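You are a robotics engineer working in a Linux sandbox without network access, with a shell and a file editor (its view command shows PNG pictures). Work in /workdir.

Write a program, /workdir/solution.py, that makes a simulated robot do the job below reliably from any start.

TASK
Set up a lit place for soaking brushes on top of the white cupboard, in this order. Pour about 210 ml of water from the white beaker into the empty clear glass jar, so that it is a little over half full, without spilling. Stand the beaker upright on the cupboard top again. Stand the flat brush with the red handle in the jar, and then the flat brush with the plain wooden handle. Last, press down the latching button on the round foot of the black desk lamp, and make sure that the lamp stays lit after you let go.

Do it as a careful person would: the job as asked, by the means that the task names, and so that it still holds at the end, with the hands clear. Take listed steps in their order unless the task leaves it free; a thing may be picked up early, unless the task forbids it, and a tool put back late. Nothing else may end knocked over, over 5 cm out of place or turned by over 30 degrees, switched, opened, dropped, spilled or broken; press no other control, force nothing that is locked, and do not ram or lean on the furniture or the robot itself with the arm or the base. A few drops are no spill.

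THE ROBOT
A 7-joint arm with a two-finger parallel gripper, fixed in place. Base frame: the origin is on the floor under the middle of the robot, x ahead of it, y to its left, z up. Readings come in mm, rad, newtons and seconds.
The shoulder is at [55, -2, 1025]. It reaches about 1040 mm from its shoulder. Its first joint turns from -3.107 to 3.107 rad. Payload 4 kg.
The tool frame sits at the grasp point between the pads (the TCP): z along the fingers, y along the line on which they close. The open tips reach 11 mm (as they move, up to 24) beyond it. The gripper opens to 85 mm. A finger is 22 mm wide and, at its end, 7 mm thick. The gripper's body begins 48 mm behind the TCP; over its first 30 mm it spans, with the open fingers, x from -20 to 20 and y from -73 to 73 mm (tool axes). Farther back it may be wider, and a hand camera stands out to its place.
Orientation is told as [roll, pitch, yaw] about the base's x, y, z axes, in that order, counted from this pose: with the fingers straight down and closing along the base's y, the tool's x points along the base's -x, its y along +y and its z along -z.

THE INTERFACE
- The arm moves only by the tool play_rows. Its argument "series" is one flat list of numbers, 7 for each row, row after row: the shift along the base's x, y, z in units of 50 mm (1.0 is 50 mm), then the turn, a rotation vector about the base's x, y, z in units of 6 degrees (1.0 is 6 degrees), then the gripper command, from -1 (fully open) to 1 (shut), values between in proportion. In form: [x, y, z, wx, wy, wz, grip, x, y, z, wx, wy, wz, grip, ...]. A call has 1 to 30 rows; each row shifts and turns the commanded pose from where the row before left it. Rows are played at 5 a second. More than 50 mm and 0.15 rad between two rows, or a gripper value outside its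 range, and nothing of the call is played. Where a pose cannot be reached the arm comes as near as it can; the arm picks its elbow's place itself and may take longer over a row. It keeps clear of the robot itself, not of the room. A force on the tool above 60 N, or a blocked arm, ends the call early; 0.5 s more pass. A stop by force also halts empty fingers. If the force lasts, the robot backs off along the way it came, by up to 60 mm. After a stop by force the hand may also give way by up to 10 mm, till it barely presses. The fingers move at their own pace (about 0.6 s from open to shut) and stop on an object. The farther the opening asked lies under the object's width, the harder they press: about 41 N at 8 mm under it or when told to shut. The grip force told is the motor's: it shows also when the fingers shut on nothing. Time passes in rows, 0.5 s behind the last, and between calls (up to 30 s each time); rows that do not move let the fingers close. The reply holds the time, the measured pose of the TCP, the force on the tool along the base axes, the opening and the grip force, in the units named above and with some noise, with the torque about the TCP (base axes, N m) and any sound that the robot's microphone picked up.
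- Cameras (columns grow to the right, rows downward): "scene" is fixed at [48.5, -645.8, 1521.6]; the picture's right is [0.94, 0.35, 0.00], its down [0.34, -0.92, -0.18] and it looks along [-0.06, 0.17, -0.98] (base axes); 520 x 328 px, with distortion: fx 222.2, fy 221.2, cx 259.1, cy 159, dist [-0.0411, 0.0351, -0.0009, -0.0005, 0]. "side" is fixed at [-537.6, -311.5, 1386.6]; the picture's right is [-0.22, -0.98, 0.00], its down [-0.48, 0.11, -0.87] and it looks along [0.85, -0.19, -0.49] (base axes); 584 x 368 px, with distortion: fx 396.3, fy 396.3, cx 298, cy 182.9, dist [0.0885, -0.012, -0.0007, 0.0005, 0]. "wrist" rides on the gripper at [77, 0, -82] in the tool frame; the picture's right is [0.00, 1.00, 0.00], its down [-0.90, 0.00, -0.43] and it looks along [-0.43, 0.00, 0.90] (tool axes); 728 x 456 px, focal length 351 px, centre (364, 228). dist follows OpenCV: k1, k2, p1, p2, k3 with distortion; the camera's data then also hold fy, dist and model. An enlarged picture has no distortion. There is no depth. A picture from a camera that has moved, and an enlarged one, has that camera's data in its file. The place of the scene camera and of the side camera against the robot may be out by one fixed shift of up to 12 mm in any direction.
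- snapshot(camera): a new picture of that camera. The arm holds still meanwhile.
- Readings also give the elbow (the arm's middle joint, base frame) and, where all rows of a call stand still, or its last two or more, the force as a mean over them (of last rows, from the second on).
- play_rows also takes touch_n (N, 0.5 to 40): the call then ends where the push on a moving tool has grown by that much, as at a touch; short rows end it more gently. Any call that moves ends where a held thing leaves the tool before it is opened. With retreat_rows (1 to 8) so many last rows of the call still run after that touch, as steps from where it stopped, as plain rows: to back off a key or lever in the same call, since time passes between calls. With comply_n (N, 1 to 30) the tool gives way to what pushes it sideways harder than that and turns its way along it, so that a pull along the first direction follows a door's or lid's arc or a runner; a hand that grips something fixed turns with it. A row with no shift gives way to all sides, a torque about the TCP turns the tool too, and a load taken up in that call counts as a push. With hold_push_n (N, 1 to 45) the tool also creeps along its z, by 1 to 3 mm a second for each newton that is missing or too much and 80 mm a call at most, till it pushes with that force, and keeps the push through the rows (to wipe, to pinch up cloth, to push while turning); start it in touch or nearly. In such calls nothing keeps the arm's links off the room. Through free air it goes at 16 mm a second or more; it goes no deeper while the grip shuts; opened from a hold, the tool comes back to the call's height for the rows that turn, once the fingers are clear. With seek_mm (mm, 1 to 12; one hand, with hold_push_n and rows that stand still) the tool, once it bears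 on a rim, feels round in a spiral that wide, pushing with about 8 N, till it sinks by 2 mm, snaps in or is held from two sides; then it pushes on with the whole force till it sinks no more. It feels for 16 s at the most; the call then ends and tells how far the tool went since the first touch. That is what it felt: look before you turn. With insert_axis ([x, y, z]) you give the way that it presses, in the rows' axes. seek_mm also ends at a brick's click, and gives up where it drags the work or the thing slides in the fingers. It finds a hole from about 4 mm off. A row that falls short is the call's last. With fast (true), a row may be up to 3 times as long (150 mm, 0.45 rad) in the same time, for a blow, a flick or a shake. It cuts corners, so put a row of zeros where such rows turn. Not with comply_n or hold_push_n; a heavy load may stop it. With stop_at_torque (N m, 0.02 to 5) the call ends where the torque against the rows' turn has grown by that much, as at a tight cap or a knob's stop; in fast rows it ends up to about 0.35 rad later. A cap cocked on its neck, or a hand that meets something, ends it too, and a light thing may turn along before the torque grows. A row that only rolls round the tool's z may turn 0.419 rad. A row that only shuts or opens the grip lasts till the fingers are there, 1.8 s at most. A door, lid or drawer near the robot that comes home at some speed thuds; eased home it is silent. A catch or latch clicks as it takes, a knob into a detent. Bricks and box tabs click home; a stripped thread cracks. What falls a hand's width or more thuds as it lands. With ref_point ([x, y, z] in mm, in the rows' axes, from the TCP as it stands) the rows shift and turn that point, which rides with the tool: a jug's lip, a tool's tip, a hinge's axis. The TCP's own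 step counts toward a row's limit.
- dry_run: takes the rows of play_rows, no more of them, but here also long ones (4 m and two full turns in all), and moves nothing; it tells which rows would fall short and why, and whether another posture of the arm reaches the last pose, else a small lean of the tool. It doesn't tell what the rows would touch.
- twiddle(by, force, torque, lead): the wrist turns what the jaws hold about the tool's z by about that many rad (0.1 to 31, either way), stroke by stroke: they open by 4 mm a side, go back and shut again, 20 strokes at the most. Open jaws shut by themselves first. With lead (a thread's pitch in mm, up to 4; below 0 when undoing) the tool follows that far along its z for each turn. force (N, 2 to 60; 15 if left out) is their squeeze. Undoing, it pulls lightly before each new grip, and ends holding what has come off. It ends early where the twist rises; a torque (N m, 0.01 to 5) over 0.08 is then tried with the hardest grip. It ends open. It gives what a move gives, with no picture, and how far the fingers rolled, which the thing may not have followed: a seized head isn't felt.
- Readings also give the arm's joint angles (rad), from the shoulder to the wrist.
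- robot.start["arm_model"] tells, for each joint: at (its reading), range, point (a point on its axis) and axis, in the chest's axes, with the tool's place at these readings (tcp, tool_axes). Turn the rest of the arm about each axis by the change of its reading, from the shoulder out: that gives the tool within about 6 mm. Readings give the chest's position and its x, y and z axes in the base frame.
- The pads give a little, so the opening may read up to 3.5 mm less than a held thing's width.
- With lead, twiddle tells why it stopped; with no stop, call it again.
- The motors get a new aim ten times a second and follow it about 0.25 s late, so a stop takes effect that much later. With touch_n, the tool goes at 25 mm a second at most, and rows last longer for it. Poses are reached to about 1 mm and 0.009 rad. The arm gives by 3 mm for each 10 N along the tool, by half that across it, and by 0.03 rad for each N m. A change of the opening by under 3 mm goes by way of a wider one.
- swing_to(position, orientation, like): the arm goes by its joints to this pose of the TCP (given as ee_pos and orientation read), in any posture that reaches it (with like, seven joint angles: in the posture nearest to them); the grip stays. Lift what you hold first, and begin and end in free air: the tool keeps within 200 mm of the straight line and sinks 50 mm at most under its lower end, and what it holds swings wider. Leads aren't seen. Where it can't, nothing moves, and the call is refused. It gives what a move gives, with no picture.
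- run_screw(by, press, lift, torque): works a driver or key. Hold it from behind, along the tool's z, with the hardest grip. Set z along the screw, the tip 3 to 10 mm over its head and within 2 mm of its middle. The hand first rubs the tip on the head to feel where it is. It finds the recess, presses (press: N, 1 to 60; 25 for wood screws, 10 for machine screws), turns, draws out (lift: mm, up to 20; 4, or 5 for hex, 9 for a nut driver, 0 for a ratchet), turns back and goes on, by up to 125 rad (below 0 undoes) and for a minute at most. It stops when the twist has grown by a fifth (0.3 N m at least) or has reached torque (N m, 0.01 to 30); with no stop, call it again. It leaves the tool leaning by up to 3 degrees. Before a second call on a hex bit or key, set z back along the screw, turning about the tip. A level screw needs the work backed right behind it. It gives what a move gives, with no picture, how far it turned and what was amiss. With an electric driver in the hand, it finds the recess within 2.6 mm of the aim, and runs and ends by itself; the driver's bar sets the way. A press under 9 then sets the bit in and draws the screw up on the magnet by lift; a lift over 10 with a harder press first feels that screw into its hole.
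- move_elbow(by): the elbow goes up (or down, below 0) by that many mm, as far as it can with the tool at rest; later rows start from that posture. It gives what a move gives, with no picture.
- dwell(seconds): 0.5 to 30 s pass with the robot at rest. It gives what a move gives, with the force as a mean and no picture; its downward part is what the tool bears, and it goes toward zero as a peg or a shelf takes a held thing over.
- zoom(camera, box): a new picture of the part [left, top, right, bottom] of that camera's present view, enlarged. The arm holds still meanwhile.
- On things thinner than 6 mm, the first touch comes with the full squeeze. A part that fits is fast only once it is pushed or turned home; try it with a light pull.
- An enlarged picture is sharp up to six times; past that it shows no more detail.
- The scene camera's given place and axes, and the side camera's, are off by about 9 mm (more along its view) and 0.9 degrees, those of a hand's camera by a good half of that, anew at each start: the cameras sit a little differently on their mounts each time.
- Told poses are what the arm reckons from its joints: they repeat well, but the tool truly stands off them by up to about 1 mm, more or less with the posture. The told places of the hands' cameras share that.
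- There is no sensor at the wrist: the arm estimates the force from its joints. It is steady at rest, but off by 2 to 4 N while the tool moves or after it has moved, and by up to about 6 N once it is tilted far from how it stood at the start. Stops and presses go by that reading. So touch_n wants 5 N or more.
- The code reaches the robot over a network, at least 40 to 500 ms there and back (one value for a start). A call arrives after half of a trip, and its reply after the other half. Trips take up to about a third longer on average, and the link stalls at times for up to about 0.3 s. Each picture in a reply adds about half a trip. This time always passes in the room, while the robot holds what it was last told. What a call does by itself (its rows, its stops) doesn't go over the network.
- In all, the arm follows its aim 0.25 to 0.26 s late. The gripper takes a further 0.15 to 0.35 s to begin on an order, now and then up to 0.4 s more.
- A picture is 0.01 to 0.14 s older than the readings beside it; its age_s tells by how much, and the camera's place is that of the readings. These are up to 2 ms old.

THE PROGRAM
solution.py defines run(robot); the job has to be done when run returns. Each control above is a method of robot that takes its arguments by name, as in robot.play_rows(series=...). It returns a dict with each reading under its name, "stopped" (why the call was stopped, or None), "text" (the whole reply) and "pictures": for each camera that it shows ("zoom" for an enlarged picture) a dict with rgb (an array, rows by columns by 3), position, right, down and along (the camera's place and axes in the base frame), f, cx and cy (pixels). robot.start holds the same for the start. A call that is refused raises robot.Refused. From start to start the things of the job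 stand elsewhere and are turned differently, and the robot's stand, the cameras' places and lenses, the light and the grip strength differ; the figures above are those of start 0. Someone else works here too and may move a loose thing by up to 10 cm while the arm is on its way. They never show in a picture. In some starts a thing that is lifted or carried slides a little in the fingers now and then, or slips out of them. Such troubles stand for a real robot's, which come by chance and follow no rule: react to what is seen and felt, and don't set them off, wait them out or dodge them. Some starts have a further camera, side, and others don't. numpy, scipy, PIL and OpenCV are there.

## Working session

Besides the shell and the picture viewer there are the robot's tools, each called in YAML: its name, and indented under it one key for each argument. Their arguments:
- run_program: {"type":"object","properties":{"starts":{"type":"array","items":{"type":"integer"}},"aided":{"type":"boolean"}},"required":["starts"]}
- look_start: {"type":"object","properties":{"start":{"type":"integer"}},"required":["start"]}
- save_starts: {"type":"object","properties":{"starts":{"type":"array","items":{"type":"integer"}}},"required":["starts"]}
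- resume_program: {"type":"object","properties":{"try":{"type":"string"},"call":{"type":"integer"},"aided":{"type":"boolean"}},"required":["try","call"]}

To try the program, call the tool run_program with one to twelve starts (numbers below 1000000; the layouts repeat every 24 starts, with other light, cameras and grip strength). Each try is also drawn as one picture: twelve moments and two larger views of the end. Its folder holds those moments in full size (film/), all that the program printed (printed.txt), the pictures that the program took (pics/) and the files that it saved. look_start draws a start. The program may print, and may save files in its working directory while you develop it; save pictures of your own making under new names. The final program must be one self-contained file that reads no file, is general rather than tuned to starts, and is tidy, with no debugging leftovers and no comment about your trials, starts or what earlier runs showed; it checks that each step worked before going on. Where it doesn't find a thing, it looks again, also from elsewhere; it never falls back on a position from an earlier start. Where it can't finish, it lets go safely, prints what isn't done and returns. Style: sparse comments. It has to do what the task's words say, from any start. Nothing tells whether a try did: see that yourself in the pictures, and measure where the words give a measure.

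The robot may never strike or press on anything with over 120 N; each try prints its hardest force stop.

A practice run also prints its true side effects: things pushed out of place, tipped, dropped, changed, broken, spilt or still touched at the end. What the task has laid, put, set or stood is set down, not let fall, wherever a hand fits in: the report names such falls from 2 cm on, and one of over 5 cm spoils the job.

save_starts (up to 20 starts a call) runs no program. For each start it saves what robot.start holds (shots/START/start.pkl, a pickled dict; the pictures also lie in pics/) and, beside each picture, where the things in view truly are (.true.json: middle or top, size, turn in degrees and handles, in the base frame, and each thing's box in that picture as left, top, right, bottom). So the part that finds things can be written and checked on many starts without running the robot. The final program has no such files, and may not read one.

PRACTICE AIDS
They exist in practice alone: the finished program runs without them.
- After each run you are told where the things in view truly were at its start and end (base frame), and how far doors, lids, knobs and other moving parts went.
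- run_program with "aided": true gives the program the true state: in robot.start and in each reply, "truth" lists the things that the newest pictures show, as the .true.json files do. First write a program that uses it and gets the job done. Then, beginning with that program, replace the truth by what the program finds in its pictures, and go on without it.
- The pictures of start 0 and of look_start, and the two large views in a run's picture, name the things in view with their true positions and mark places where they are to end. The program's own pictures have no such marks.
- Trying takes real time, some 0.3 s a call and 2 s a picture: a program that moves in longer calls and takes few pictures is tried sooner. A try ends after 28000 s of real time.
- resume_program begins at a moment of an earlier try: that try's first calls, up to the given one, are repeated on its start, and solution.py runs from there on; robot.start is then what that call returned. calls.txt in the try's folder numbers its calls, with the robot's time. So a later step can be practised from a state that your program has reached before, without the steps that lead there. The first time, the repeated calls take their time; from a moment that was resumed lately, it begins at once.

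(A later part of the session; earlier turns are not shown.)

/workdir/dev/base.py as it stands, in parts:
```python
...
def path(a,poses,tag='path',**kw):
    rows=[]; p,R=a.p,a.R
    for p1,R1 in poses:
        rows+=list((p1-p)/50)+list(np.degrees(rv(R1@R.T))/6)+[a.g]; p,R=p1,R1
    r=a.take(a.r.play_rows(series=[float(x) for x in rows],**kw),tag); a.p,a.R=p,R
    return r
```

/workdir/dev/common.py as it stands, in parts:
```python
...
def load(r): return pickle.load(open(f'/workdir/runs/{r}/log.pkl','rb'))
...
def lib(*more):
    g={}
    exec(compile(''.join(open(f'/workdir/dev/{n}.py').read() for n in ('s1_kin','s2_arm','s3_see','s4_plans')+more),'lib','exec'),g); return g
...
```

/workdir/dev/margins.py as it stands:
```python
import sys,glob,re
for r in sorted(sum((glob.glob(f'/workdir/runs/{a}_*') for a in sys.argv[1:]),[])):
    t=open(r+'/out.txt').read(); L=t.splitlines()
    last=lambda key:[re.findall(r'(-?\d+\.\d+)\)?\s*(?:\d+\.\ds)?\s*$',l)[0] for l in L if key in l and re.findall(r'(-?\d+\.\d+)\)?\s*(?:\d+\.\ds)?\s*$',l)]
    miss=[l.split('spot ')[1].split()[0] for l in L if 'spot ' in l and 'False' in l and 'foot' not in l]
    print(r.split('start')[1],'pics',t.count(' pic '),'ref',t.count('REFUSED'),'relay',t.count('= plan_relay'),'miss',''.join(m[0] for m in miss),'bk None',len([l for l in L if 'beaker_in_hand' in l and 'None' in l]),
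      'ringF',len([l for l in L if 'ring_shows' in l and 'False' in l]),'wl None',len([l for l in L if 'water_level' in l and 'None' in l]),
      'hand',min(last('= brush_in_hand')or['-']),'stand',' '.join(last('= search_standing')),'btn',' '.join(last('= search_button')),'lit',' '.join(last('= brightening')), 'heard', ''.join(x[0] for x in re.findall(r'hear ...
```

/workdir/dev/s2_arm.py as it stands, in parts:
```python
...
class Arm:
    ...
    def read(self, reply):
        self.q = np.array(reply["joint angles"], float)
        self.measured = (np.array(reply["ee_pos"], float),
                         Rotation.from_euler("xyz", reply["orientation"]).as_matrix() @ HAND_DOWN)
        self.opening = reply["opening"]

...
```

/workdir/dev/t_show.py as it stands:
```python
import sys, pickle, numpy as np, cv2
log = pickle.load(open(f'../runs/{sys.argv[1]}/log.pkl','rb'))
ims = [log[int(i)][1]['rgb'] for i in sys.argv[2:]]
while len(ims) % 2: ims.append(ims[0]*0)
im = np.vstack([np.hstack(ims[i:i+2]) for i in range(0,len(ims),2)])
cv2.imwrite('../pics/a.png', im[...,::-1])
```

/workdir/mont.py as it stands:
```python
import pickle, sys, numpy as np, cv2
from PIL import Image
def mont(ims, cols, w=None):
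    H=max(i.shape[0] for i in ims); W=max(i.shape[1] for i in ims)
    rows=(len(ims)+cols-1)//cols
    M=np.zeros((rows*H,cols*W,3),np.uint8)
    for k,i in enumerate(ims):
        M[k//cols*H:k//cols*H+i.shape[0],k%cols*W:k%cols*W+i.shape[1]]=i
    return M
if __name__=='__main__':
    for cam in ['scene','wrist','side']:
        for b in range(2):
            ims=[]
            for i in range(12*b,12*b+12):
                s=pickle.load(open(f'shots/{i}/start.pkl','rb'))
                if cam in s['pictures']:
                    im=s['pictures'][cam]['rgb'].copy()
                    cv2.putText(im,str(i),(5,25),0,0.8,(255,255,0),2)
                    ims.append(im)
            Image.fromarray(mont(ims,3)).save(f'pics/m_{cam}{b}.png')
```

run_program:
  starts: [185,186,187,188,189,190,191,192,193,194,195,196]

```text
start 185: the program ran to its end; ended at 374 s after 170 calls; force stops 0; side effects: none; picture: runs/039_start185/film.png
truly, at the start (base frame, mm): white beaker middle [407.0, -493.0, 860.0], turned 171.0 degrees; water jar middle [594.0, -476.0, 847.0], turned 11.0 degrees; supply cupboard top top [600.0, -246.0, 800.0], turned -135.0 degrees; red flat brush middle [682.0, -211.0, 805.0], turned -28.0 degrees; water jar top [594.0, -476.0, 805.0], turned 11.0 degrees; wooden paste brush middle [612.0, -294.0, 805.0], turned 141.0 degrees; desk lamp switch middle [786.0, -144.0, 822.0], slid to -0.0 (shut 0.0, open 2.0); paint rag middle [467.0, -289.0, 801.0], its own corners [[321.0, -290.0, 801.0], [457.0, -429.0, 801.0], [598.0, -291.0, 801.0], [464.0, -153.0, 802.0]], 100% lying open
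truly, at the end (base frame, mm): white beaker middle [410.0, -497.0, 860.0], turned 176.0 degrees; water jar middle [594.0, -476.0, 847.0], turned 11.0 degrees; supply cupboard top top [600.0, -246.0, 800.0], turned -135.0 degrees; red flat brush middle [586.0, -454.0, 886.0], turned -75.0 degrees; water jar top [594.0, -476.0, 805.0], turned 11.0 degrees; wooden paste brush middle [564.0, -485.0, 904.0], turned 10.0 degrees; desk lamp switch middle [786.0, -144.0, 822.0], slid to -0.0 (shut 0.0, open 2.0); paint rag middle [468.0, -290.0, 801.0], its own corners [[322.0, -288.0, 801.0], [456.0, -430.0, 801.0], [600.0, -296.0, 802.0], [468.0, -154.0, 802.0]], 100% lying open
truly, parts that move: desk lamp switch slides from 0 (shut) to 2 (open) mm: -0 at the start, -0 to 2 on the way, -0 at the end; left supply cupboard door turns from 0 (shut) to 108 (open) degrees: 0 at the start, 0 to 0 on the way, 0 at the end; right supply cupboard door turns from 0 (shut) to 108 (open) degrees: 0 at the start, 0 to 0 on the way, 0 at the end
The jar holds about 210 ml.
Trying again: the arm was stopped on its way.
The red brush has slipped out of the fingers.
Both brushes stand in the water and the lamp is lit.

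start 186: the program ran to its end; ended at 321 s after 138 calls; force stops 0; side effects: none; picture: runs/039_start186/film.png
truly, at the start (base frame, mm): white beaker middle [361.0, -518.0, 860.0], turned 139.0 degrees; water jar middle [443.0, -435.0, 847.0], turned 161.0 degrees; supply cupboard top top [529.0, -175.0, 800.0], turned -135.0 degrees; red flat brush middle [479.0, -51.0, 805.0], turned 115.0 degrees; water jar top [443.0, -435.0, 805.0], turned 161.0 degrees; wooden paste brush middle [599.0, -237.0, 805.0], turned 4.0 degrees; desk lamp switch middle [715.0, -74.0, 822.0], slid to -0.0 (shut 0.0, open 2.0); paint rag middle [396.0, -218.0, 801.0], its own corners [[249.0, -220.0, 801.0], [387.0, -358.0, 801.0], [527.0, -221.0, 801.0], [391.0, -83.0, 802.0]], 100% lying open; desk lamp middle [697.0, 10.0, 1028.0], turned -135.0 degrees
truly, at the end (base frame, mm): white beaker middle [359.0, -520.0, 860.0], turned 135.0 degrees; water jar middle [443.0, -435.0, 847.0], turned 161.0 degrees; supply cupboard top top [529.0, -175.0, 800.0], turned -135.0 degrees; red flat brush middle [423.0, -447.0, 886.0], turned 31.0 degrees; water jar top [443.0, -435.0, 805.0], turned 161.0 degrees; wooden paste brush middle [440.0, -434.0, 899.0], turned -69.0 degrees; desk lamp switch middle [715.0, -74.0, 822.0], slid to -0.0 (shut 0.0, open 2.0); paint rag middle [396.0, -218.0, 801.0], its own corners [[249.0, -220.0, 801.0], [387.0, -358.0, 801.0], [527.0, -221.0, 802.0], [391.0, -83.0, 802.0]], 100% lying open
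truly, parts that move: desk lamp switch slides from 0 (shut) to 2 (open) mm: -0 at the start, -0 to 1.6 on the way, -0 at the end; left supply cupboard door turns from 0 (shut) to 108 (open) degrees: 0 at the start, 0 to 0 on the way, 0 at the end; right supply cupboard door turns from 0 (shut) to 108 (open) degrees: 0 at the start, 0 to 0 on the way, 0 at the end
The jar holds about 208 ml.
Both brushes stand in the water and the lamp is lit.

start 187: the program ran to its end; ended at 290 s after 149 calls; force stops 0; side effects: none; picture: runs/039_start187/film.png
truly, at the start (base frame, mm): white beaker middle [-1.0, -381.0, 860.0], turned 141.0 degrees; water jar middle [88.0, -641.0, 847.0], turned -95.0 degrees; supply cupboard top top [350.0, -498.0, 800.0], turned 180.0 degrees; red flat brush middle [427.0, -535.0, 805.0], turned 98.0 degrees; water jar top [88.0, -641.0, 805.0], turned -95.0 degrees; wooden paste brush middle [323.0, -582.0, 805.0], turned -107.0 degrees; desk lamp switch middle [553.0, -558.0, 822.0], slid to -0.0 (shut 0.0, open 2.0)
truly, at the end (base frame, mm): white beaker middle [1.0, -383.0, 860.0], turned 138.0 degrees; water jar middle [88.0, -641.0, 847.0], turned -95.0 degrees; supply cupboard top top [350.0, -498.0, 800.0], turned 180.0 degrees; red flat brush middle [65.0, -633.0, 886.0], turned -14.0 degrees; water jar top [88.0, -641.0, 805.0], turned -95.0 degrees; wooden paste brush middle [70.0, -667.0, 898.0], turned 53.0 degrees; desk lamp switch middle [553.0, -558.0, 822.0], slid to -0.0 (shut 0.0, open 2.0); paint rag middle [225.0, -434.0, 801.0], its own corners [[121.0, -332.0, 801.0], [120.0, -527.0, 801.0], [316.0, -529.0, 802.0], [318.0, -335.0, 802.0]], 100% lying open
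truly, parts that move: desk lamp switch slides from 0 (shut) to 2 (open) mm: -0 at the start, -0 to 1.6 on the way, -0 at the end; right supply cupboard door turns from 0 (shut) to 108 (open) degrees: 0 at the start, 0 to 0 on the way, 0 at the end; left supply cupboard door turns from 0 (shut) to 108 (open) degrees: 0 at the start, 0 to 0 on the way, 0 at the end
The jar holds about 211 ml.
Both brushes stand in the water and the lamp is lit.

start 188: the program ran to its end; ended at 79 s after 39 calls; force stops 0; side effects: spilled 21 ml or g; spilled 19 ml, which were soaked up; something was spilt; picture: runs/039_start188/film.png
truly, at the start (base frame, mm): white beaker middle [171.0, -317.0, 860.0], turned 155.0 degrees; water jar middle [439.0, -396.0, 847.0], turned -65.0 degrees; supply cupboard top top [458.0, -175.0, 800.0], turned -135.0 degrees; red flat brush middle [460.0, -83.0, 805.0], turned -61.0 degrees; water jar top [439.0, -396.0, 805.0], turned -65.0 degrees; wooden paste brush middle [583.0, -230.0, 805.0], turned 88.0 degrees; desk lamp switch middle [644.0, -74.0, 822.0], slid to -0.0 (shut 0.0, open 2.0)
truly, at the end (base frame, mm): white beaker middle [288.0, -433.0, 860.0], turned 117.0 degrees; water jar middle [452.0, -374.0, 847.0], turned -66.0 degrees; supply cupboard top top [458.0, -175.0, 800.0], turned -135.0 degrees; red flat brush middle [460.0, -83.0, 805.0], turned -61.0 degrees; water jar top [452.0, -374.0, 805.0], turned -66.0 degrees; wooden paste brush middle [583.0, -230.0, 805.0], turned 88.0 degrees; desk lamp switch middle [644.0, -74.0, 822.0], slid to -0.0 (shut 0.0, open 2.0); paint rag middle [325.0, -218.0, 801.0], its own corners [[179.0, -220.0, 801.0], [316.0, -358.0, 801.0],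 [457.0, -221.0, 801.0], [321.0, -82.0, 802.0]], 100% lying open
truly, parts that move: desk lamp switch slides from 0 (shut) to 2 (open) mm: -0 at the start, -0 to -0 on the way, -0 at the end; right supply cupboard door turns from 0 (shut) to 108 (open) degrees: 0 at the start, 0 to 0 on the way, 0 at the end
Pouring was interrupted: the arm was stopped on its way.
Stopped: the arm was stopped on its way. Not done: pouring the water and standing the beaker down; standing the red brush in the jar; standing the wooden brush in the jar; switching the lamp on; checking that the brushes still stand.
The beaker has slipped out of the fingers.

start 189: the program ran to its end; ended at 347 s after 172 calls; force stops 0; side effects: none; picture: runs/039_start189/film.png
truly, at the start (base frame, mm): white beaker middle [173.0, -249.0, 860.0], turned 119.0 degrees; water jar middle [402.0, -370.0, 847.0], turned -37.0 degrees; supply cupboard top top [529.0, -104.0, 800.0], turned -135.0 degrees; red flat brush middle [578.0, -16.0, 805.0], turned -31.0 degrees; water jar top [402.0, -370.0, 805.0], turned -37.0 degrees; wooden paste brush middle [515.0, -260.0, 805.0], turned -6.0 degrees; paint rag middle [396.0, -148.0, 801.0], its own corners [[250.0, -149.0, 801.0], [387.0, -287.0, 801.0], [528.0, -150.0, 802.0], [391.0, -12.0, 802.0]], 100% lying open
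truly, at the end (base frame, mm): white beaker middle [173.0, -249.0, 860.0], turned 113.0 degrees; water jar middle [402.0, -370.0, 847.0], turned -37.0 degrees; supply cupboard top top [529.0, -104.0, 800.0], turned -135.0 degrees; red flat brush middle [426.0, -370.0, 887.0], turned 179.0 degrees; water jar top [402.0, -370.0, 805.0], turned -37.0 degrees; wooden paste brush middle [404.0, -402.0, 904.0], turned 89.0 degrees; paint rag middle [396.0, -148.0, 801.0], its own corners [[250.0, -149.0, 801.0], [387.0, -288.0, 801.0], [528.0, -150.0, 802.0], [391.0, -12.0, 802.0]], 100% lying open
truly, parts that move: desk lamp switch slides from 0 (shut) to 2 (open) mm: -0 at the start, -0 to 1.7 on the way, -0 at the end; right supply cupboard door turns from 0 (shut) to 108 (open) degrees: 0 at the start, 0 to 0 on the way, 0 at the end; left supply cupboard door turns from 0 (shut) to 108 (open) degrees: 0 at the start, 0 to 0 on the way, 0 at the end
The jar holds about 212 ml.
Trying again: the arm was stopped on its way.
The red brush has slipped out of the fingers.
Trying again: the arm was stopped on its way.
The red brush has slipped out of the fingers.
Both brushes stand in the water and the lamp is lit.

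start 190: the program ran to its end; ended at 274 s after 135 calls; force stops 0; side effects: none; picture: runs/039_start190/film.png
truly, at the start (base frame, mm): white beaker middle [227.0, -370.0, 860.0], turned 140.0 degrees; water jar middle [410.0, -378.0, 847.0], turned 64.0 degrees; supply cupboard top top [494.0, -140.0, 800.0], turned -135.0 degrees; red flat brush middle [473.0, -31.0, 805.0], turned 177.0 degrees; water jar top [410.0, -378.0, 805.0], turned 64.0 degrees; wooden paste brush middle [576.0, -223.0, 805.0], turned -115.0 degrees
truly, at the end (base frame, mm): white beaker middle [225.0, -371.0, 860.0], turned 139.0 degrees; water jar middle [410.0, -378.0, 847.0], turned 64.0 degrees; supply cupboard top top [494.0, -140.0, 800.0], turned -135.0 degrees; red flat brush middle [410.0, -402.0, 886.0], turned 91.0 degrees; water jar top [410.0, -378.0, 805.0], turned 64.0 degrees; wooden paste brush middle [382.0, -394.0, 905.0], turned 23.0 degrees; desk lamp switch middle [680.0, -38.0, 822.0], slid to -0.0 (shut 0.0, open 2.0); paint rag middle [360.0, -183.0, 801.0], its own corners [[214.0, -184.0, 801.0], [351.0, -323.0, 801.0], [492.0, -186.0, 802.0], [356.0, -47.0, 802.0]], 100% lying open
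truly, parts that move: desk lamp switch slides from 0 (shut) to 2 (open) mm: -0 at the start, -0 to 1.6 on the way, -0 at the end; left supply cupboard door turns from 0 (shut) to 108 (open) degrees: 0 at the start, 0 to 0 on the way, 0 at the end; right supply cupboard door turns from 0 (shut) to 108 (open) degrees: 0 at the start, 0 to 0 on the way, 0 at the end
The jar holds about 207 ml.
Both brushes stand in the water and the lamp is lit.

start 191: the program ran to its end; ended at 265 s after 129 calls; force stops 0; side effects: none; picture: runs/039_start191/film.png
truly, at the start (base frame, mm): white beaker middle [274.0, -483.0, 860.0], turned 172.0 degrees; water jar middle [435.0, -549.0, 847.0], turned 38.0 degrees; supply cupboard top top [529.0, -246.0, 800.0], turned -135.0 degrees; red flat brush middle [545.0, -129.0, 805.0], turned 149.0 degrees; water jar top [435.0, -549.0, 805.0], turned 38.0 degrees; wooden paste brush middle [542.0, -301.0, 806.0], turned -33.0 degrees; desk lamp switch middle [715.0, -144.0, 822.0], slid to -0.0 (shut 0.0, open 2.0); desk lamp middle [697.0, -60.0, 1028.0], turned -135.0 degrees
truly, at the end (base frame, mm): white beaker middle [277.0, -483.0, 860.0], turned 175.0 degrees; water jar middle [435.0, -549.0, 847.0], turned 38.0 degrees; supply cupboard top top [529.0, -246.0, 800.0], turned -135.0 degrees; red flat brush middle [419.0, -566.0, 887.0], turned 51.0 degrees; water jar top [435.0, -549.0, 805.0], turned 38.0 degrees; wooden paste brush middle [448.0, -579.0, 903.0], turned 114.0 degrees; paint rag middle [396.0, -289.0, 801.0], its own corners [[250.0, -291.0, 801.0], [387.0, -429.0, 801.0], [528.0, -291.0, 802.0], [391.0, -153.0, 802.0]], 100% lying open
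truly, parts that move: desk lamp switch slides from 0 (shut) to 2 (open) mm: -0 at the start, -0 to 1.6 on the way, -0 at the end; right supply cupboard door turns from 0 (shut) to 108 (open) degrees: 0 at the start, 0 to 0 on the way, 0 at the end; left supply cupboard door turns from 0 (shut) to 108 (open) degrees: 0 at the start, 0 to 0 on the way, 0 at the end
The jar holds about 209 ml.
Both brushes stand in the water and the lamp is lit.

start 192: the program ran to its end; ended at 339 s after 161 calls; force stops 0; side effects: none; picture: runs/039_start192/film.png
truly, at the start (base frame, mm): white beaker middle [29.0, -477.0, 860.0], turned -25.0 degrees; water jar middle [243.0, -741.0, 847.0], turned -20.0 degrees; supply cupboard top top [350.0, -598.0, 800.0], turned -180.0 degrees; red flat brush middle [429.0, -552.0, 805.0], turned 89.0 degrees; water jar top [243.0, -741.0, 805.0], turned -20.0 degrees; wooden paste brush middle [341.0, -625.0, 805.0], turned -81.0 degrees; paint rag middle [225.0, -534.0, 801.0], its own corners [[121.0, -432.0, 801.0], [120.0, -627.0, 801.0], [317.0, -630.0, 802.0], [318.0, -435.0, 802.0]], 100% lying open
truly, at the end (base frame, mm): white beaker middle [28.0, -478.0, 860.0], turned -27.0 degrees; water jar middle [243.0, -741.0, 847.0], turned -20.0 degrees; supply cupboard top top [350.0, -598.0, 800.0], turned -180.0 degrees; red flat brush middle [256.0, -721.0, 886.0], turned -120.0 degrees; water jar top [243.0, -741.0, 805.0], turned -20.0 degrees; wooden paste brush middle [221.0, -717.0, 904.0], turned -56.0 degrees; desk lamp switch middle [553.0, -658.0, 822.0], slid to -0.0 (shut 0.0, open 2.0); paint rag middle [227.0, -534.0, 801.0], its own corners [[122.0, -433.0, 801.0], [122.0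, -628.0, 801.0], [319.0, -629.0, 802.0], [319.0, -435.0, 802.0]], 100% lying open
truly, parts that move: desk lamp switch slides from 0 (shut) to 2 (open) mm: -0 at the start, -0 to 1.5 on the way, -0 at the end; right supply cupboard door turns from 0 (shut) to 108 (open) degrees: 0 at the start, 0 to 0 on the way, 0 at the end; left supply cupboard door turns from 0 (shut) to 108 (open) degrees: 0 at the start, 0 to 0 on the way, 0 at the end
The jar holds about 210 ml.
Trying again: the arm was stopped on its way.
The red brush has slipped out of the fingers.
Both brushes stand in the water and the lamp is lit.

start 193: the program ran to its end; ended at 309 s after 134 calls; force stops 0; side effects: none; picture: runs/039_start193/film.png
truly, at the start (base frame, mm): white beaker middle [447.0, -575.0, 860.0], turned 49.0 degrees; water jar middle [555.0, -496.0, 847.0], turned -101.0 degrees; supply cupboard top top [600.0, -246.0, 800.0], turned -135.0 degrees; red flat brush middle [615.0, -72.0, 805.0], turned 137.0 degrees; water jar top [555.0, -496.0, 805.0], turned -101.0 degrees; wooden paste brush middle [629.0, -355.0, 805.0], turned -46.0 degrees; desk lamp switch middle [786.0, -144.0, 822.0], slid to -0.0 (shut 0.0, open 2.0); paint rag middle [466.0, -289.0, 801.0], its own corners [[320.0, -290.0, 801.0], [457.0, -429.0, 801.0], [598.0, -292.0, 801.0], [462.0, -153.0, 802.0]], 100% lying open
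truly, at the end (base frame, mm): white beaker middle [447.0, -575.0, 860.0], turned 48.0 degrees; water jar middle [555.0, -496.0, 847.0], turned -101.0 degrees; supply cupboard top top [600.0, -246.0, 800.0], turned -135.0 degrees; red flat brush middle [534.0, -508.0, 886.0], turned 33.0 degrees; water jar top [555.0, -496.0, 805.0], turned -101.0 degrees; wooden paste brush middle [562.0, -528.0, 900.0], turned 101.0 degrees; desk lamp switch middle [786.0, -144.0, 822.0], slid to -0.0 (shut 0.0, open 2.0); paint rag middle [471.0, -288.0, 801.0], its own corners [[325.0, -296.0, 801.0], [468.0, -428.0, 801.0], [603.0, -286.0, 802.0], [461.0, -153.0, 802.0]], 100% lying open
truly, parts that move: desk lamp switch slides from 0 (shut) to 2 (open) mm: -0 at the start, -0 to 1.6 on the way, -0 at the end; left supply cupboard door turns from 0 (shut) to 108 (open) degrees: 0 at the start, 0 to 0 on the way, 0 at the end; right supply cupboard door turns from 0 (shut) to 108 (open) degrees: 0 at the start, 0 to 0 on the way, 0 at the end
The jar holds about 207 ml.
Both brushes stand in the water and the lamp is lit.

start 194: the program ran to its end; ended at 423 s after 192 calls; force stops 0; side effects: none; picture: runs/039_start194/film.png
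truly, at the start (base frame, mm): white beaker middle [56.0, -640.0, 860.0], turned 12.0 degrees; water jar middle [95.0, -426.0, 847.0], turned 135.0 degrees; supply cupboard top top [400.0, -498.0, 800.0], turned 180.0 degrees; red flat brush middle [504.0, -543.0, 805.0], turned -98.0 degrees; water jar top [95.0, -426.0, 805.0], turned 135.0 degrees; wooden paste brush middle [273.0, -590.0, 805.0], turned 85.0 degrees; desk lamp switch middle [603.0, -558.0, 822.0], slid to -0.0 (shut 0.0, open 2.0)
truly, at the end (base frame, mm): white beaker middle [55.0, -637.0, 860.0], turned 11.0 degrees; water jar middle [95.0, -426.0, 847.0], turned 135.0 degrees; supply cupboard top top [400.0, -498.0, 800.0], turned 180.0 degrees; red flat brush middle [94.0, -449.0, 886.0], turned 89.0 degrees; water jar top [95.0, -426.0, 805.0], turned 135.0 degrees; wooden paste brush middle [126.0, -437.0, 902.0], turned 157.0 degrees; desk lamp switch middle [603.0, -558.0, 822.0], slid to -0.0 (shut 0.0, open 2.0); paint rag middle [275.0, -434.0, 801.0], its own corners [[171.0, -332.0, 801.0], [170.0, -527.0, 801.0], [367.0, -529.0, 802.0], [368.0, -335.0, 802.0]], 100% lying open
truly, parts that move: desk lamp switch slides from 0 (shut) to 2 (open) mm: -0 at the start, -0 to 2 on the way, -0 at the end; left supply cupboard door turns from 0 (shut) to 108 (open) degrees: 0 at the start, 0 to 0 on the way, 0 at the end; right supply cupboard door turns from 0 (shut) to 108 (open) degrees: 0 at the start, 0 to 0 on the way, 0 at the end
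The jar holds about 207 ml.
Trying again: the red brush has been moved.
Both brushes stand in the water and the lamp is lit.

start 195: the program ran to its end; ended at 348 s after 148 calls; force stops 0; side effects: none; picture: runs/039_start195/film.png
truly, at the start (base frame, mm): white beaker middle [383.0, -505.0, 860.0], turned 106.0 degrees; water jar middle [578.0, -457.0, 847.0], turned 2.0 degrees; supply cupboard top top [600.0, -246.0, 800.0], turned -135.0 degrees; red flat brush middle [573.0, -120.0, 805.0], turned -45.0 degrees; water jar top [578.0, -457.0, 805.0], turned 2.0 degrees; wooden paste brush middle [613.0, -291.0, 805.0], turned 126.0 degrees; desk lamp switch middle [786.0, -145.0, 822.0], slid to -0.0 (shut 0.0, open 2.0); paint rag middle [466.0, -289.0, 801.0], its own corners [[320.0, -291.0, 801.0], [457.0, -429.0, 801.0], [598.0, -292.0, 802.0], [462.0, -153.0, 802.0]], 100% lying open
truly, at the end (base frame, mm): white beaker middle [383.0, -508.0, 860.0], turned 109.0 degrees; water jar middle [578.0, -458.0, 847.0], turned 2.0 degrees; supply cupboard top top [600.0, -246.0, 800.0], turned -135.0 degrees; red flat brush middle [599.0, -447.0, 886.0], turned -157.0 degrees; wooden paste brush middle [594.0, -485.0, 902.0], turned 119.0 degrees; desk lamp switch middle [786.0, -145.0, 822.0], slid to -0.0 (shut 0.0, open 2.0); paint rag middle [467.0, -289.0, 801.0], its own corners [[321.0, -292.0, 801.0], [460.0, -428.0, 801.0], [597.0, -290.0, 802.0], [462.0, -153.0, 802.0]], 100% lying open
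truly, parts that move: desk lamp switch slides from 0 (shut) to 2 (open) mm: -0 at the start, -0 to 2 on the way, -0 at the end; right supply cupboard door turns from 0 (shut) to 108 (open) degrees: 0 at the start, 0 to 0 on the way, 0 at the end; left supply cupboard door turns from 0 (shut) to 108 (open) degrees: 0 at the start, 0 to 0 on the way, 0 at the end
The jar holds about 210 ml.
Both brushes stand in the water and the lamp is lit.

start 196: the program ran to its end; ended at 301 s after 159 calls; force stops 0; side effects: none; picture: runs/039_start196/film.png
truly, at the start (base frame, mm): white beaker middle [67.0, -451.0, 860.0], turned 47.0 degrees; water jar middle [145.0, -621.0, 847.0], turned 152.0 degrees; supply cupboard top top [400.0, -498.0, 800.0], turned 180.0 degrees; red flat brush middle [471.0, -467.0, 805.0], turned 109.0 degrees; water jar top [145.0, -621.0, 805.0], turned 152.0 degrees; wooden paste brush middle [366.0, -640.0, 805.0], turned 10.0 degrees; desk lamp switch middle [603.0, -558.0, 822.0], slid to -0.0 (shut 0.0, open 2.0); paint rag middle [275.0, -434.0, 801.0], its own corners [[171.0, -332.0, 801.0], [170.0, -527.0, 801.0], [366.0, -529.0, 802.0], [368.0, -335.0, 802.0]], 100% lying open
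truly, at the end (base frame, mm): white beaker middle [65.0, -453.0, 860.0], turned 42.0 degrees; water jar middle [145.0, -621.0, 847.0], turned 152.0 degrees; supply cupboard top top [400.0, -498.0, 800.0], turned 180.0 degrees; red flat brush middle [123.0, -629.0, 886.0], turned 16.0 degrees; water jar top [145.0, -621.0, 805.0], turned 152.0 degrees; wooden paste brush middle [145.0, -653.0, 904.0], turned 91.0 degrees; desk lamp switch middle [603.0, -558.0, 822.0], slid to -0.0 (shut 0.0, open 2.0); paint rag middle [275.0, -434.0, 801.0], its own corners [[171.0, -332.0, 801.0], [170.0, -527.0, 801.0], [366.0, -529.0, 802.0], [368.0, -335.0, 802.0]], 100% lying open
truly, parts that move: desk lamp switch slides from 0 (shut) to 2 (open) mm: -0 at the start, -0 to 2 on the way, -0 at the end; right supply cupboard door turns from 0 (shut) to 108 (open) degrees: 0 at the start, 0 to 0 on the way, 0 at the end; left supply cupboard door turns from 0 (shut) to 108 (open) degrees: 0 at the start, 0 to 0 on the way, 0 at the end
The jar holds about 209 ml.
Both brushes stand in the water and the lamp is lit.
```

```bash
cd /workdir/runs/039_start188; sed -n '/take_beaker/,$p' out.txt | grep -v search_ring | cut -c1-260; tail -14 calls.txt | cut -c1-200; cd ../../dev; python3 margins.py 039
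```

```text
   38  > take_beaker 
   38   = plan_beaker  -> ((260,-1,35),[-1.88  0.19  0.    1.96 -0.66  1.18  2.03],-28.54) 
   40   play_rows call 21 at [ 163.1 -285.9 1061.3] F [-0.4, -0.1, 1.0] op 42.4 
   45   pic 9 call 24
   45   spot beaker True [ 169.65 -317.2   920.  ] 
   48   play_rows call 25 at [ 161.3 -362.3  908.4] F [0.9, 1.1, 3.4] op 42.4 
   50   play_rows call 26 at [ 162.2 -361.8  908.7] F [1.7, 1.0, 5.6] op 9.2 
   52   pic 10 call 28
   52   = beaker_in_hand V10 ([ 161.8 -362.   9 -> None 
   54  = take_beaker  -> -1 1.4s
   54  > pour -1 363.28 210.00
   54   = plan_pour ([  7.46 -45.44  -7.16 -> ([-2.83  2.83 95.  ],[0.64 0.77 0.  ]) 
   57   pic 11 call 31
   57   = beaker_in_hand V11 ([ 313.8 -349.5 10 -> None 
   57   spot jar True [ 438.46 -395.94  895.  ] 
   64   pic 12 call 34
   64   = beaker_in_hand V12 ([ 385.2 -450.8 10 -> ([ 13.89 -46.18  -7.21],R) 
   69   ! pour Failed('the arm was stopped on its way')
   69  > recover 
   70   > set_beaker_down 
   76    play_rows call 37 at [ 309.6 -345.6 1005.4] F [0.8, 0.9, 1.3] op 0.0 stopped in row 21: the held thing left the tool; the commanded pose is now the measured one
   76    ! set_beaker_down Failed('the arm was stopped on its way')
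   76   ! recover Failed('the arm was stopped on its way')
   76  ! fill_jar Failed('the arm was stopped on its way')
   76 > recover 
   79  play_rows call 39 at [ 309.6 -345.5 1005.3] F [0.9, 0.9, 1.2] op 41.6 
26 49.9 s play_rows
27 51.5 s play_rows
28 51.6 s snapshot
29 54.2 s play_rows
30 56.6 s play_rows
31 56.8 s snapshot
32 61.5 s play_rows
33 63.5 s play_rows
34 63.7 s snapshot
35 68.8 s play_rows
36 70.4 s dwell
37 76.4 s play_rows
38 78.0 s dwell
39 79.4 s play_rows
185 pics 42 ref 2 relay 1 miss  bk None 0 ringF 0 wl None 0 hand 0.58 stand 0.57 0.76 0.89 0.78 btn 0.33 0.53 0.43 lit 0.43 heard tc
186 pics 39 ref 0 relay 0 miss w bk None 0 ringF 0 wl None 2 hand 0.51 stand 0.87 0.52 0.56 0.75 btn 0.03 0.28 0.51 lit 0.58 heard c
187 pics 39 ref 1 relay 1 miss w bk None 0 ringF 0 wl None 0 hand 0.66 stand 0.84 0.77 0.63 0.78 btn 0.05 0.38 0.43 lit 0.51 heard c
188 pics 13 ref 0 relay 0 miss  bk None 2 ringF 0 wl None 0 hand - stand  btn  lit  heard 
189 pics 42 ref 1 relay 0 miss  bk None 0 ringF 0 wl None 1 hand 0.70 stand 0.85 0.83 0.93 0.84 btn 0.05 0.22 0.37 lit 0.53 heard c
190 pics 40 ref 0 relay 0 miss w bk None 0 ringF 0 wl None 3 hand 0.69 stand 0.76 0.75 0.85 0.69 btn 0.20 0.45 0.33 lit 0.52 heard c
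191 pics 37 ref 0 relay 0 miss w bk None 0 ringF 0 wl None 0 hand 0.69 stand 0.87 0.76 0.87 0.84 btn 0.21 0.44 0.30 lit 0.48 heard c
192 pics 41 ref 1 relay 1 miss www bk None 0 ringF 0 wl None 0 hand 0.70 stand 0.53 0.70 0.81 0.68 btn 0.07 0.33 0.42 lit 0.41 heard c
193 pics 37 ref 1 relay 0 miss w bk None 0 ringF 0 wl None 0 hand 0.61 stand 0.90 0.82 0.57 0.81 btn 0.01 0.29 0.29 lit 0.61 heard c
194 pics 48 ref 0 relay 2 miss  bk None 0 ringF 0 wl None 4 hand 0.63 stand 0.79 0.85 0.83 0.77 btn 0.13 0.55 0.49 lit 0.44 heard c
195 pics 39 ref 0 relay 1 miss  bk None 0 ringF 0 wl None 0 hand 0.67 stand 0.86 0.80 0.80 0.76 btn 0.09 0.29 0.38 lit 0.48 heard c
196 pics 41 ref 0 relay 2 miss ww bk None 0 ringF 0 wl None 0 hand 0.68 stand 0.85 0.80 0.71 0.84 btn 0.11 0.39 0.42 lit 0.36 heard c
```

View /workdir/runs/039_start188/film.png

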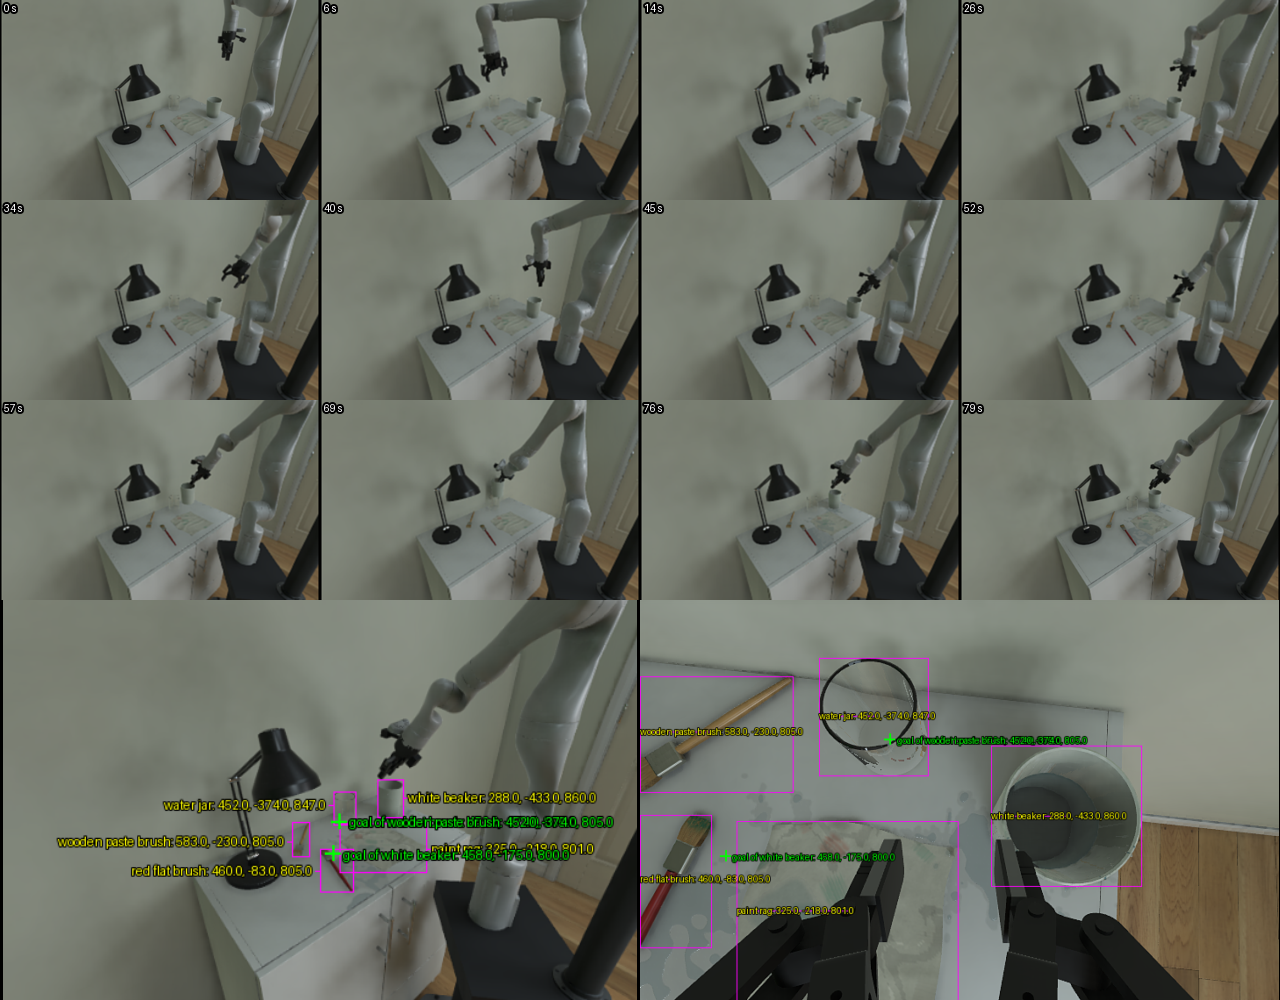

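```bash
cd /workdir/dev; python3 t_show.py 039_start188 9 10 11 12; python3 - <<'E'
from common import *
g=lib(); L=load('039_start188')
for i in (10,11,12): print(i,L[i][3][0],L[i][4],L[i][5][0],g['turn_between'](L[i][5][1],L[10][5][1]))
E
```

```text
10 [ 161.8 -362.   934.4] 4.0 [  7.46 -45.44  -7.16] [0. 0. 0.]
11 [ 313.8 -349.5 1032.6] 3.6 [  7.46 -45.44  -7.16] [0. 0. 0.]
12 [ 385.2 -450.8 1026.2] 9.2 [  7.46 -45.44  -7.16] [0. 0. 0.]
```

View /workdir/pics/a.png

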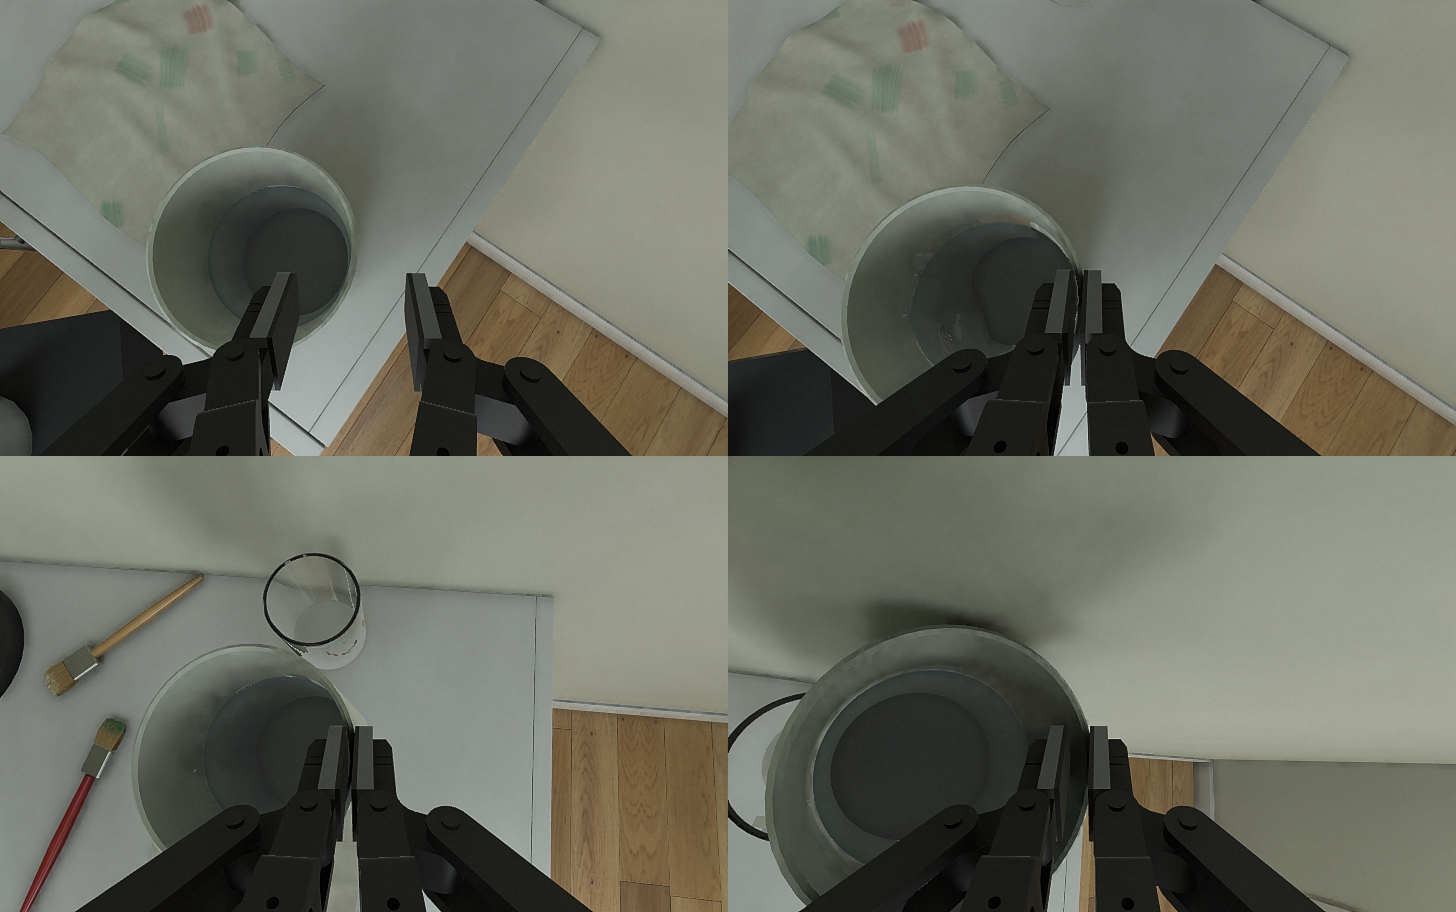

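```bash
cd /workdir/dev; cat > t_slide.py <<'E'
from common import *
import glob,os,re
for r in sorted(glob.glob('/workdir/runs/0[1-9][0-9]_*')):
    n=os.path.basename(r)
    if n<'019' or not os.path.exists(r+'/log.pkl') or n[:3] in('035','036','037','038'): continue
    t=open(r+'/out.txt').read()
    if '> take_beaker' not in t: continue
    L=load(n); out=[]; first=None
    for l in t.split('> take_beaker')[1].split('> stand_brush')[0].splitlines():
        m=re.search(r'op (\d+\.\d)',l)
        if m and first is None and float(m[1])<20: first=float(m[1])
        if '= beaker_in_hand V' in l:
            i=int(l.split('beaker_in_hand V')[1].split()[0]); e=L[i]
            if not out: h0=e[5]
            v=re.findall(r'-> \(\[(.*?)\]',l)
            out.append((e[4], -(np.array(v[0].split(),float)-h0[0])@h0[1][:,2] if v else np.nan))
    o=np.array(out)
    if len(o) and (np.nanmax(np.abs(o[:,1]))>3.5 or np.isnan(o).any() or np.abs(o[:,0]-first).max()>1.2 or 'slipped' in t): print(n,first,'op',o[:,0],'slide',o[:,1].round(0))
E
python3 t_slide.py
```

```text
019_start123 8.4 op [7.5 6.7 6.7 6.7 6.4] slide [1. 5. 7. 7. 5.]
019_start129 8.4 op [7.9 7.9 7.9 7.9 6.8] slide [ 2.  2. nan -3. -5.]
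019_start131 6.7 op [6.3 5.7 5.7 5.7 5.7] slide [1. 3. 4. 2. 4.]
019_start132 8.8 op [8.4 7.2 7.2 7.2 7.2] slide [1. 4. 2. 0. 3.]
019_start133 7.3 op [6.6 6.6 5.6 5.6 5.2] slide [1. 3. 4. 4. 5.]
019_start134 6.8 op [6.5 6.5 6.5 6.5 6.5] slide [1. 4. 5. 4. 4.]
019_start136 9.0 op [8.6 6.6 6.6 6.6 6.6] slide [2. 2. 2. 3. 3.]
019_start137 8.4 op [8. 8. 8. 8. 8.] slide [2. 3. 3. 4. 3.]
026_start140 9.2 op [8.4 8.  8.  8.  7.6] slide [3. 2. 2. 3. 2.]
026_start142 6.8 op [6.4 6.4 5.6 5.6 5.6] slide [4. 5. 4. 1. 1.]
026_start144 9.1 op [7.9 7.7 7.7 7.7 7.7] slide [2. 2. 4. 4. 3.]
026_start145 9.2 op [8.5 8.5 8.5 8.5 8.5] slide [5. 6. 3. 3. 4.]
026_start149 6.7 op [6.4 6.4 6.4 6.4 6.4 6.4 6.4 6.4] slide [nan nan nan nan nan nan nan  7.]
032_start150 9.2 op [7.6 7.6 7.6 7.6 7.6] slide [2. 2. 1. 0. 1.]
032_start152 9.1 op [7.7 7.7 7.7 7.7 7.7] slide [3. 3. 1. 2. 1.]
032_start155 6.9 op [6.3 6.3 6.3 6.3 6.3] slide [ 2. -4.  1.  1.  1.]
032_start158 6.9 op [6.9 6.9 6.9 6.9 6.9 6.9 6.9 6.9] slide [nan -0. -1. -1.  3. nan  3.  5.]
033_start161 8.4 op [8.  7.2 7.2 7.2 6.8] slide [ 1.  2.  2.  2. -0.]
033_start162 8.9 op [8.4 7.2 6.7 6.7 6.7] slide [3. 2. 5. 5. 4.]
033_start163 8.7 op [8.4 6.7 6.7 6.7 6.7] slide [2. 3. 3. 3. 4.]
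033_start164 9.1 op [8.  7.6 7.6 7.6 7.6] slide [ 3.  1.  0. -0. -0.]
033_start166 6.3 op [6.3 5.5 5.5 5.5 5.2] slide [2. 3. 2. 2. 5.]
033_start167 9.2 op [8.4 8.4 8.4 8.4 6.8] slide [3. 4. 2. 3. 2.]
033_start169 8.8 op [8.3 6.8 6.8 6.8 6.8] slide [3. 2. 1. 1. 1.]
033_start171 8.4 op [8.  8.  8.  7.6 7.1] slide [3. 3. 1. 1. 1.]
034_start177 8.6 op [7.4 6.2 6.2 6.2 6.2] slide [4. 6. 5. 4. 4.]
034_start178 8.8 op [8.5 8.5 8.5 8.5 8.5] slide [4. 2. 1. 0. 4.]
034_start181 6.7 op [6.4 6.4 6.4 6.4 6.4] slide [2. 4. 3. 0. 1.]
034_start184 8.8 op [8.5 8.5 8.2 8.2 6.8] slide [3. 3. 2. 2. 4.]
039_start185 8.8 op [8.4 8.4 8.4 8.4 7.7] slide [2. 4. 2. 1. 2.]
039_start186 8.8 op [8.4 8.  8.  8.  7.2] slide [ 3.  2.  2.  2. -0.]
039_start188 9.2 op [4.  3.6 9.2] slide [nan nan -4.]
039_start190 6.7 op [6.4 6.4 5.5 5.5 5.5] slide [2. 1. 3. 3. 4.]
039_start191 8.8 op [8.4 6.8 6.8 6.8 6.8] slide [1. 2. 2. 2. 1.]
039_start195 8.5 op [8.2 8.2 8.2 8.2 8.2] slide [3. 4. 1. 1. 1.]
```

```bash
cd /workdir/runs; for r in 019_start128 026_start138; do echo $r; sed -n '/take_beaker/,$p' $r/out.txt | grep -v -E "search_ring|pic " | cut -c1-175 | head -20; done
```

```text
019_start128
   32  > take_beaker 
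   32   = plan_beaker  -> ((120,-1,35),[-1.13  0.25  0.    1.87  0.71  1.08 -1.85],-10.41) 
   33   play_rows call 19 at [  51.5 -450.6 1061.2] F [0.2, -0.2, 1.0] op 41.6 
   39   spot beaker True [  61.32 -480.93  920.  ] err [-0.7  1.1]
   42   play_rows call 23 at [  38.3 -440.6  908.4] F [0.7, -0.4, -0.6] op 41.6 
   43   play_rows call 24 at [  38.8 -440.9  908.7] F [0.6, -2.4, 0.2] op 8.8 
   45   TRUTH white beaker [62.0, -482.0, 860.0] -> [56.0, -478.0, 883.0] 163.0 3
   45   = beaker_in_hand V10 ([  38.9 -440.9  9 -> ([  6.38 -44.19  -3.81],R) 
   47   play_rows call 27 at [  38.4 -440.1 1034. ] F [1.0, -1.1, -0.6] op 0.0 stopped in row 5: the held thing left the tool; the commanded pose is now the measured one
   47   ! take_beaker Failed('the arm was stopped on its way')
   47  > recover 
   50   play_rows call 29 at [  38.4 -440.1 1033.9] F [0.7, -1.7, -1.1] op 42.0 
   51   play_rows call 30 at [  37.6 -441.1 1032.7] F [0.5, -1.3, -1.0] op 42.0 
   51  > find jar 220 12
   54   TRUTH white beaker [56.0, -478.0, 883.0] -> [10.0, -423.0, 860.0] 147.0 0
   54   spot jar True [ 207.96 -625.97  895.  ] err [-1.  1.]
   54  = find  -> V11 
   54  > find beaker 220 12
   56   spot beaker True [   9.24 -422.12  920.  ] err [-0.8  0.9]
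   57   spot beaker True [   8.83 -422.3   920.  ] err [-1.2  0.7]
026_start138
   35  > take_beaker 
   35   = plan_beaker  -> ((160,-1,35),[-0.75  0.41  0.    1.63  0.7   0.96 -1.54],-11.77) 
   36   play_rows call 19 at [ 318.2 -433.9 1031.2] F [0.1, 1.3, -3.0] op 42.5 
   42   spot beaker True [ 360.96 -517.15  920.  ] 
   45   play_rows call 23 at [ 317.8 -501.3  908.2] F [-1.4, 0.1, -3.7] op 42.5 
   46   play_rows call 24 at [ 318.  -501.4  909.6] F [-0.8, 0.0, -0.4] op 8.8 
   48   = beaker_in_hand V10 ([ 317.6 -501.4  9 -> ([  5.18 -44.18  -6.97],R) 
   50   play_rows call 27 at [ 317.8 -500.8 1033.7] F [0.4, 1.1, -3.8] op 0.0 stopped in row 5: the held thing left the tool; the commanded pose is now the measured one heard:
   50   ! take_beaker Failed('the arm was stopped on its way')
   50  > recover 
   52   dwell call 28 at [ 317.8 -500.8 1033.5] F [0.2, 1.0, -3.4] op 0.0  heard: thud
   53   play_rows call 29 at [ 317.8 -500.8 1033.5] F [0.1, 1.0, -3.3] op 42.2 
   54   play_rows call 30 at [ 317.7 -501.6 1032.5] F [-0.1, 1.2, -4.1] op 42.2 
   54  > find jar 220 12
   57   spot jar True [ 444.06 -434.17  895.  ] 
   57  = find  -> V11 
   57  > water_in beaker
   57   > find beaker 230 32 ()
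   60    spot beaker False [ 360.96 -517.15  920.  ] 
   66    spot beaker False [ 360.96 -517.15  920.  ] 
```

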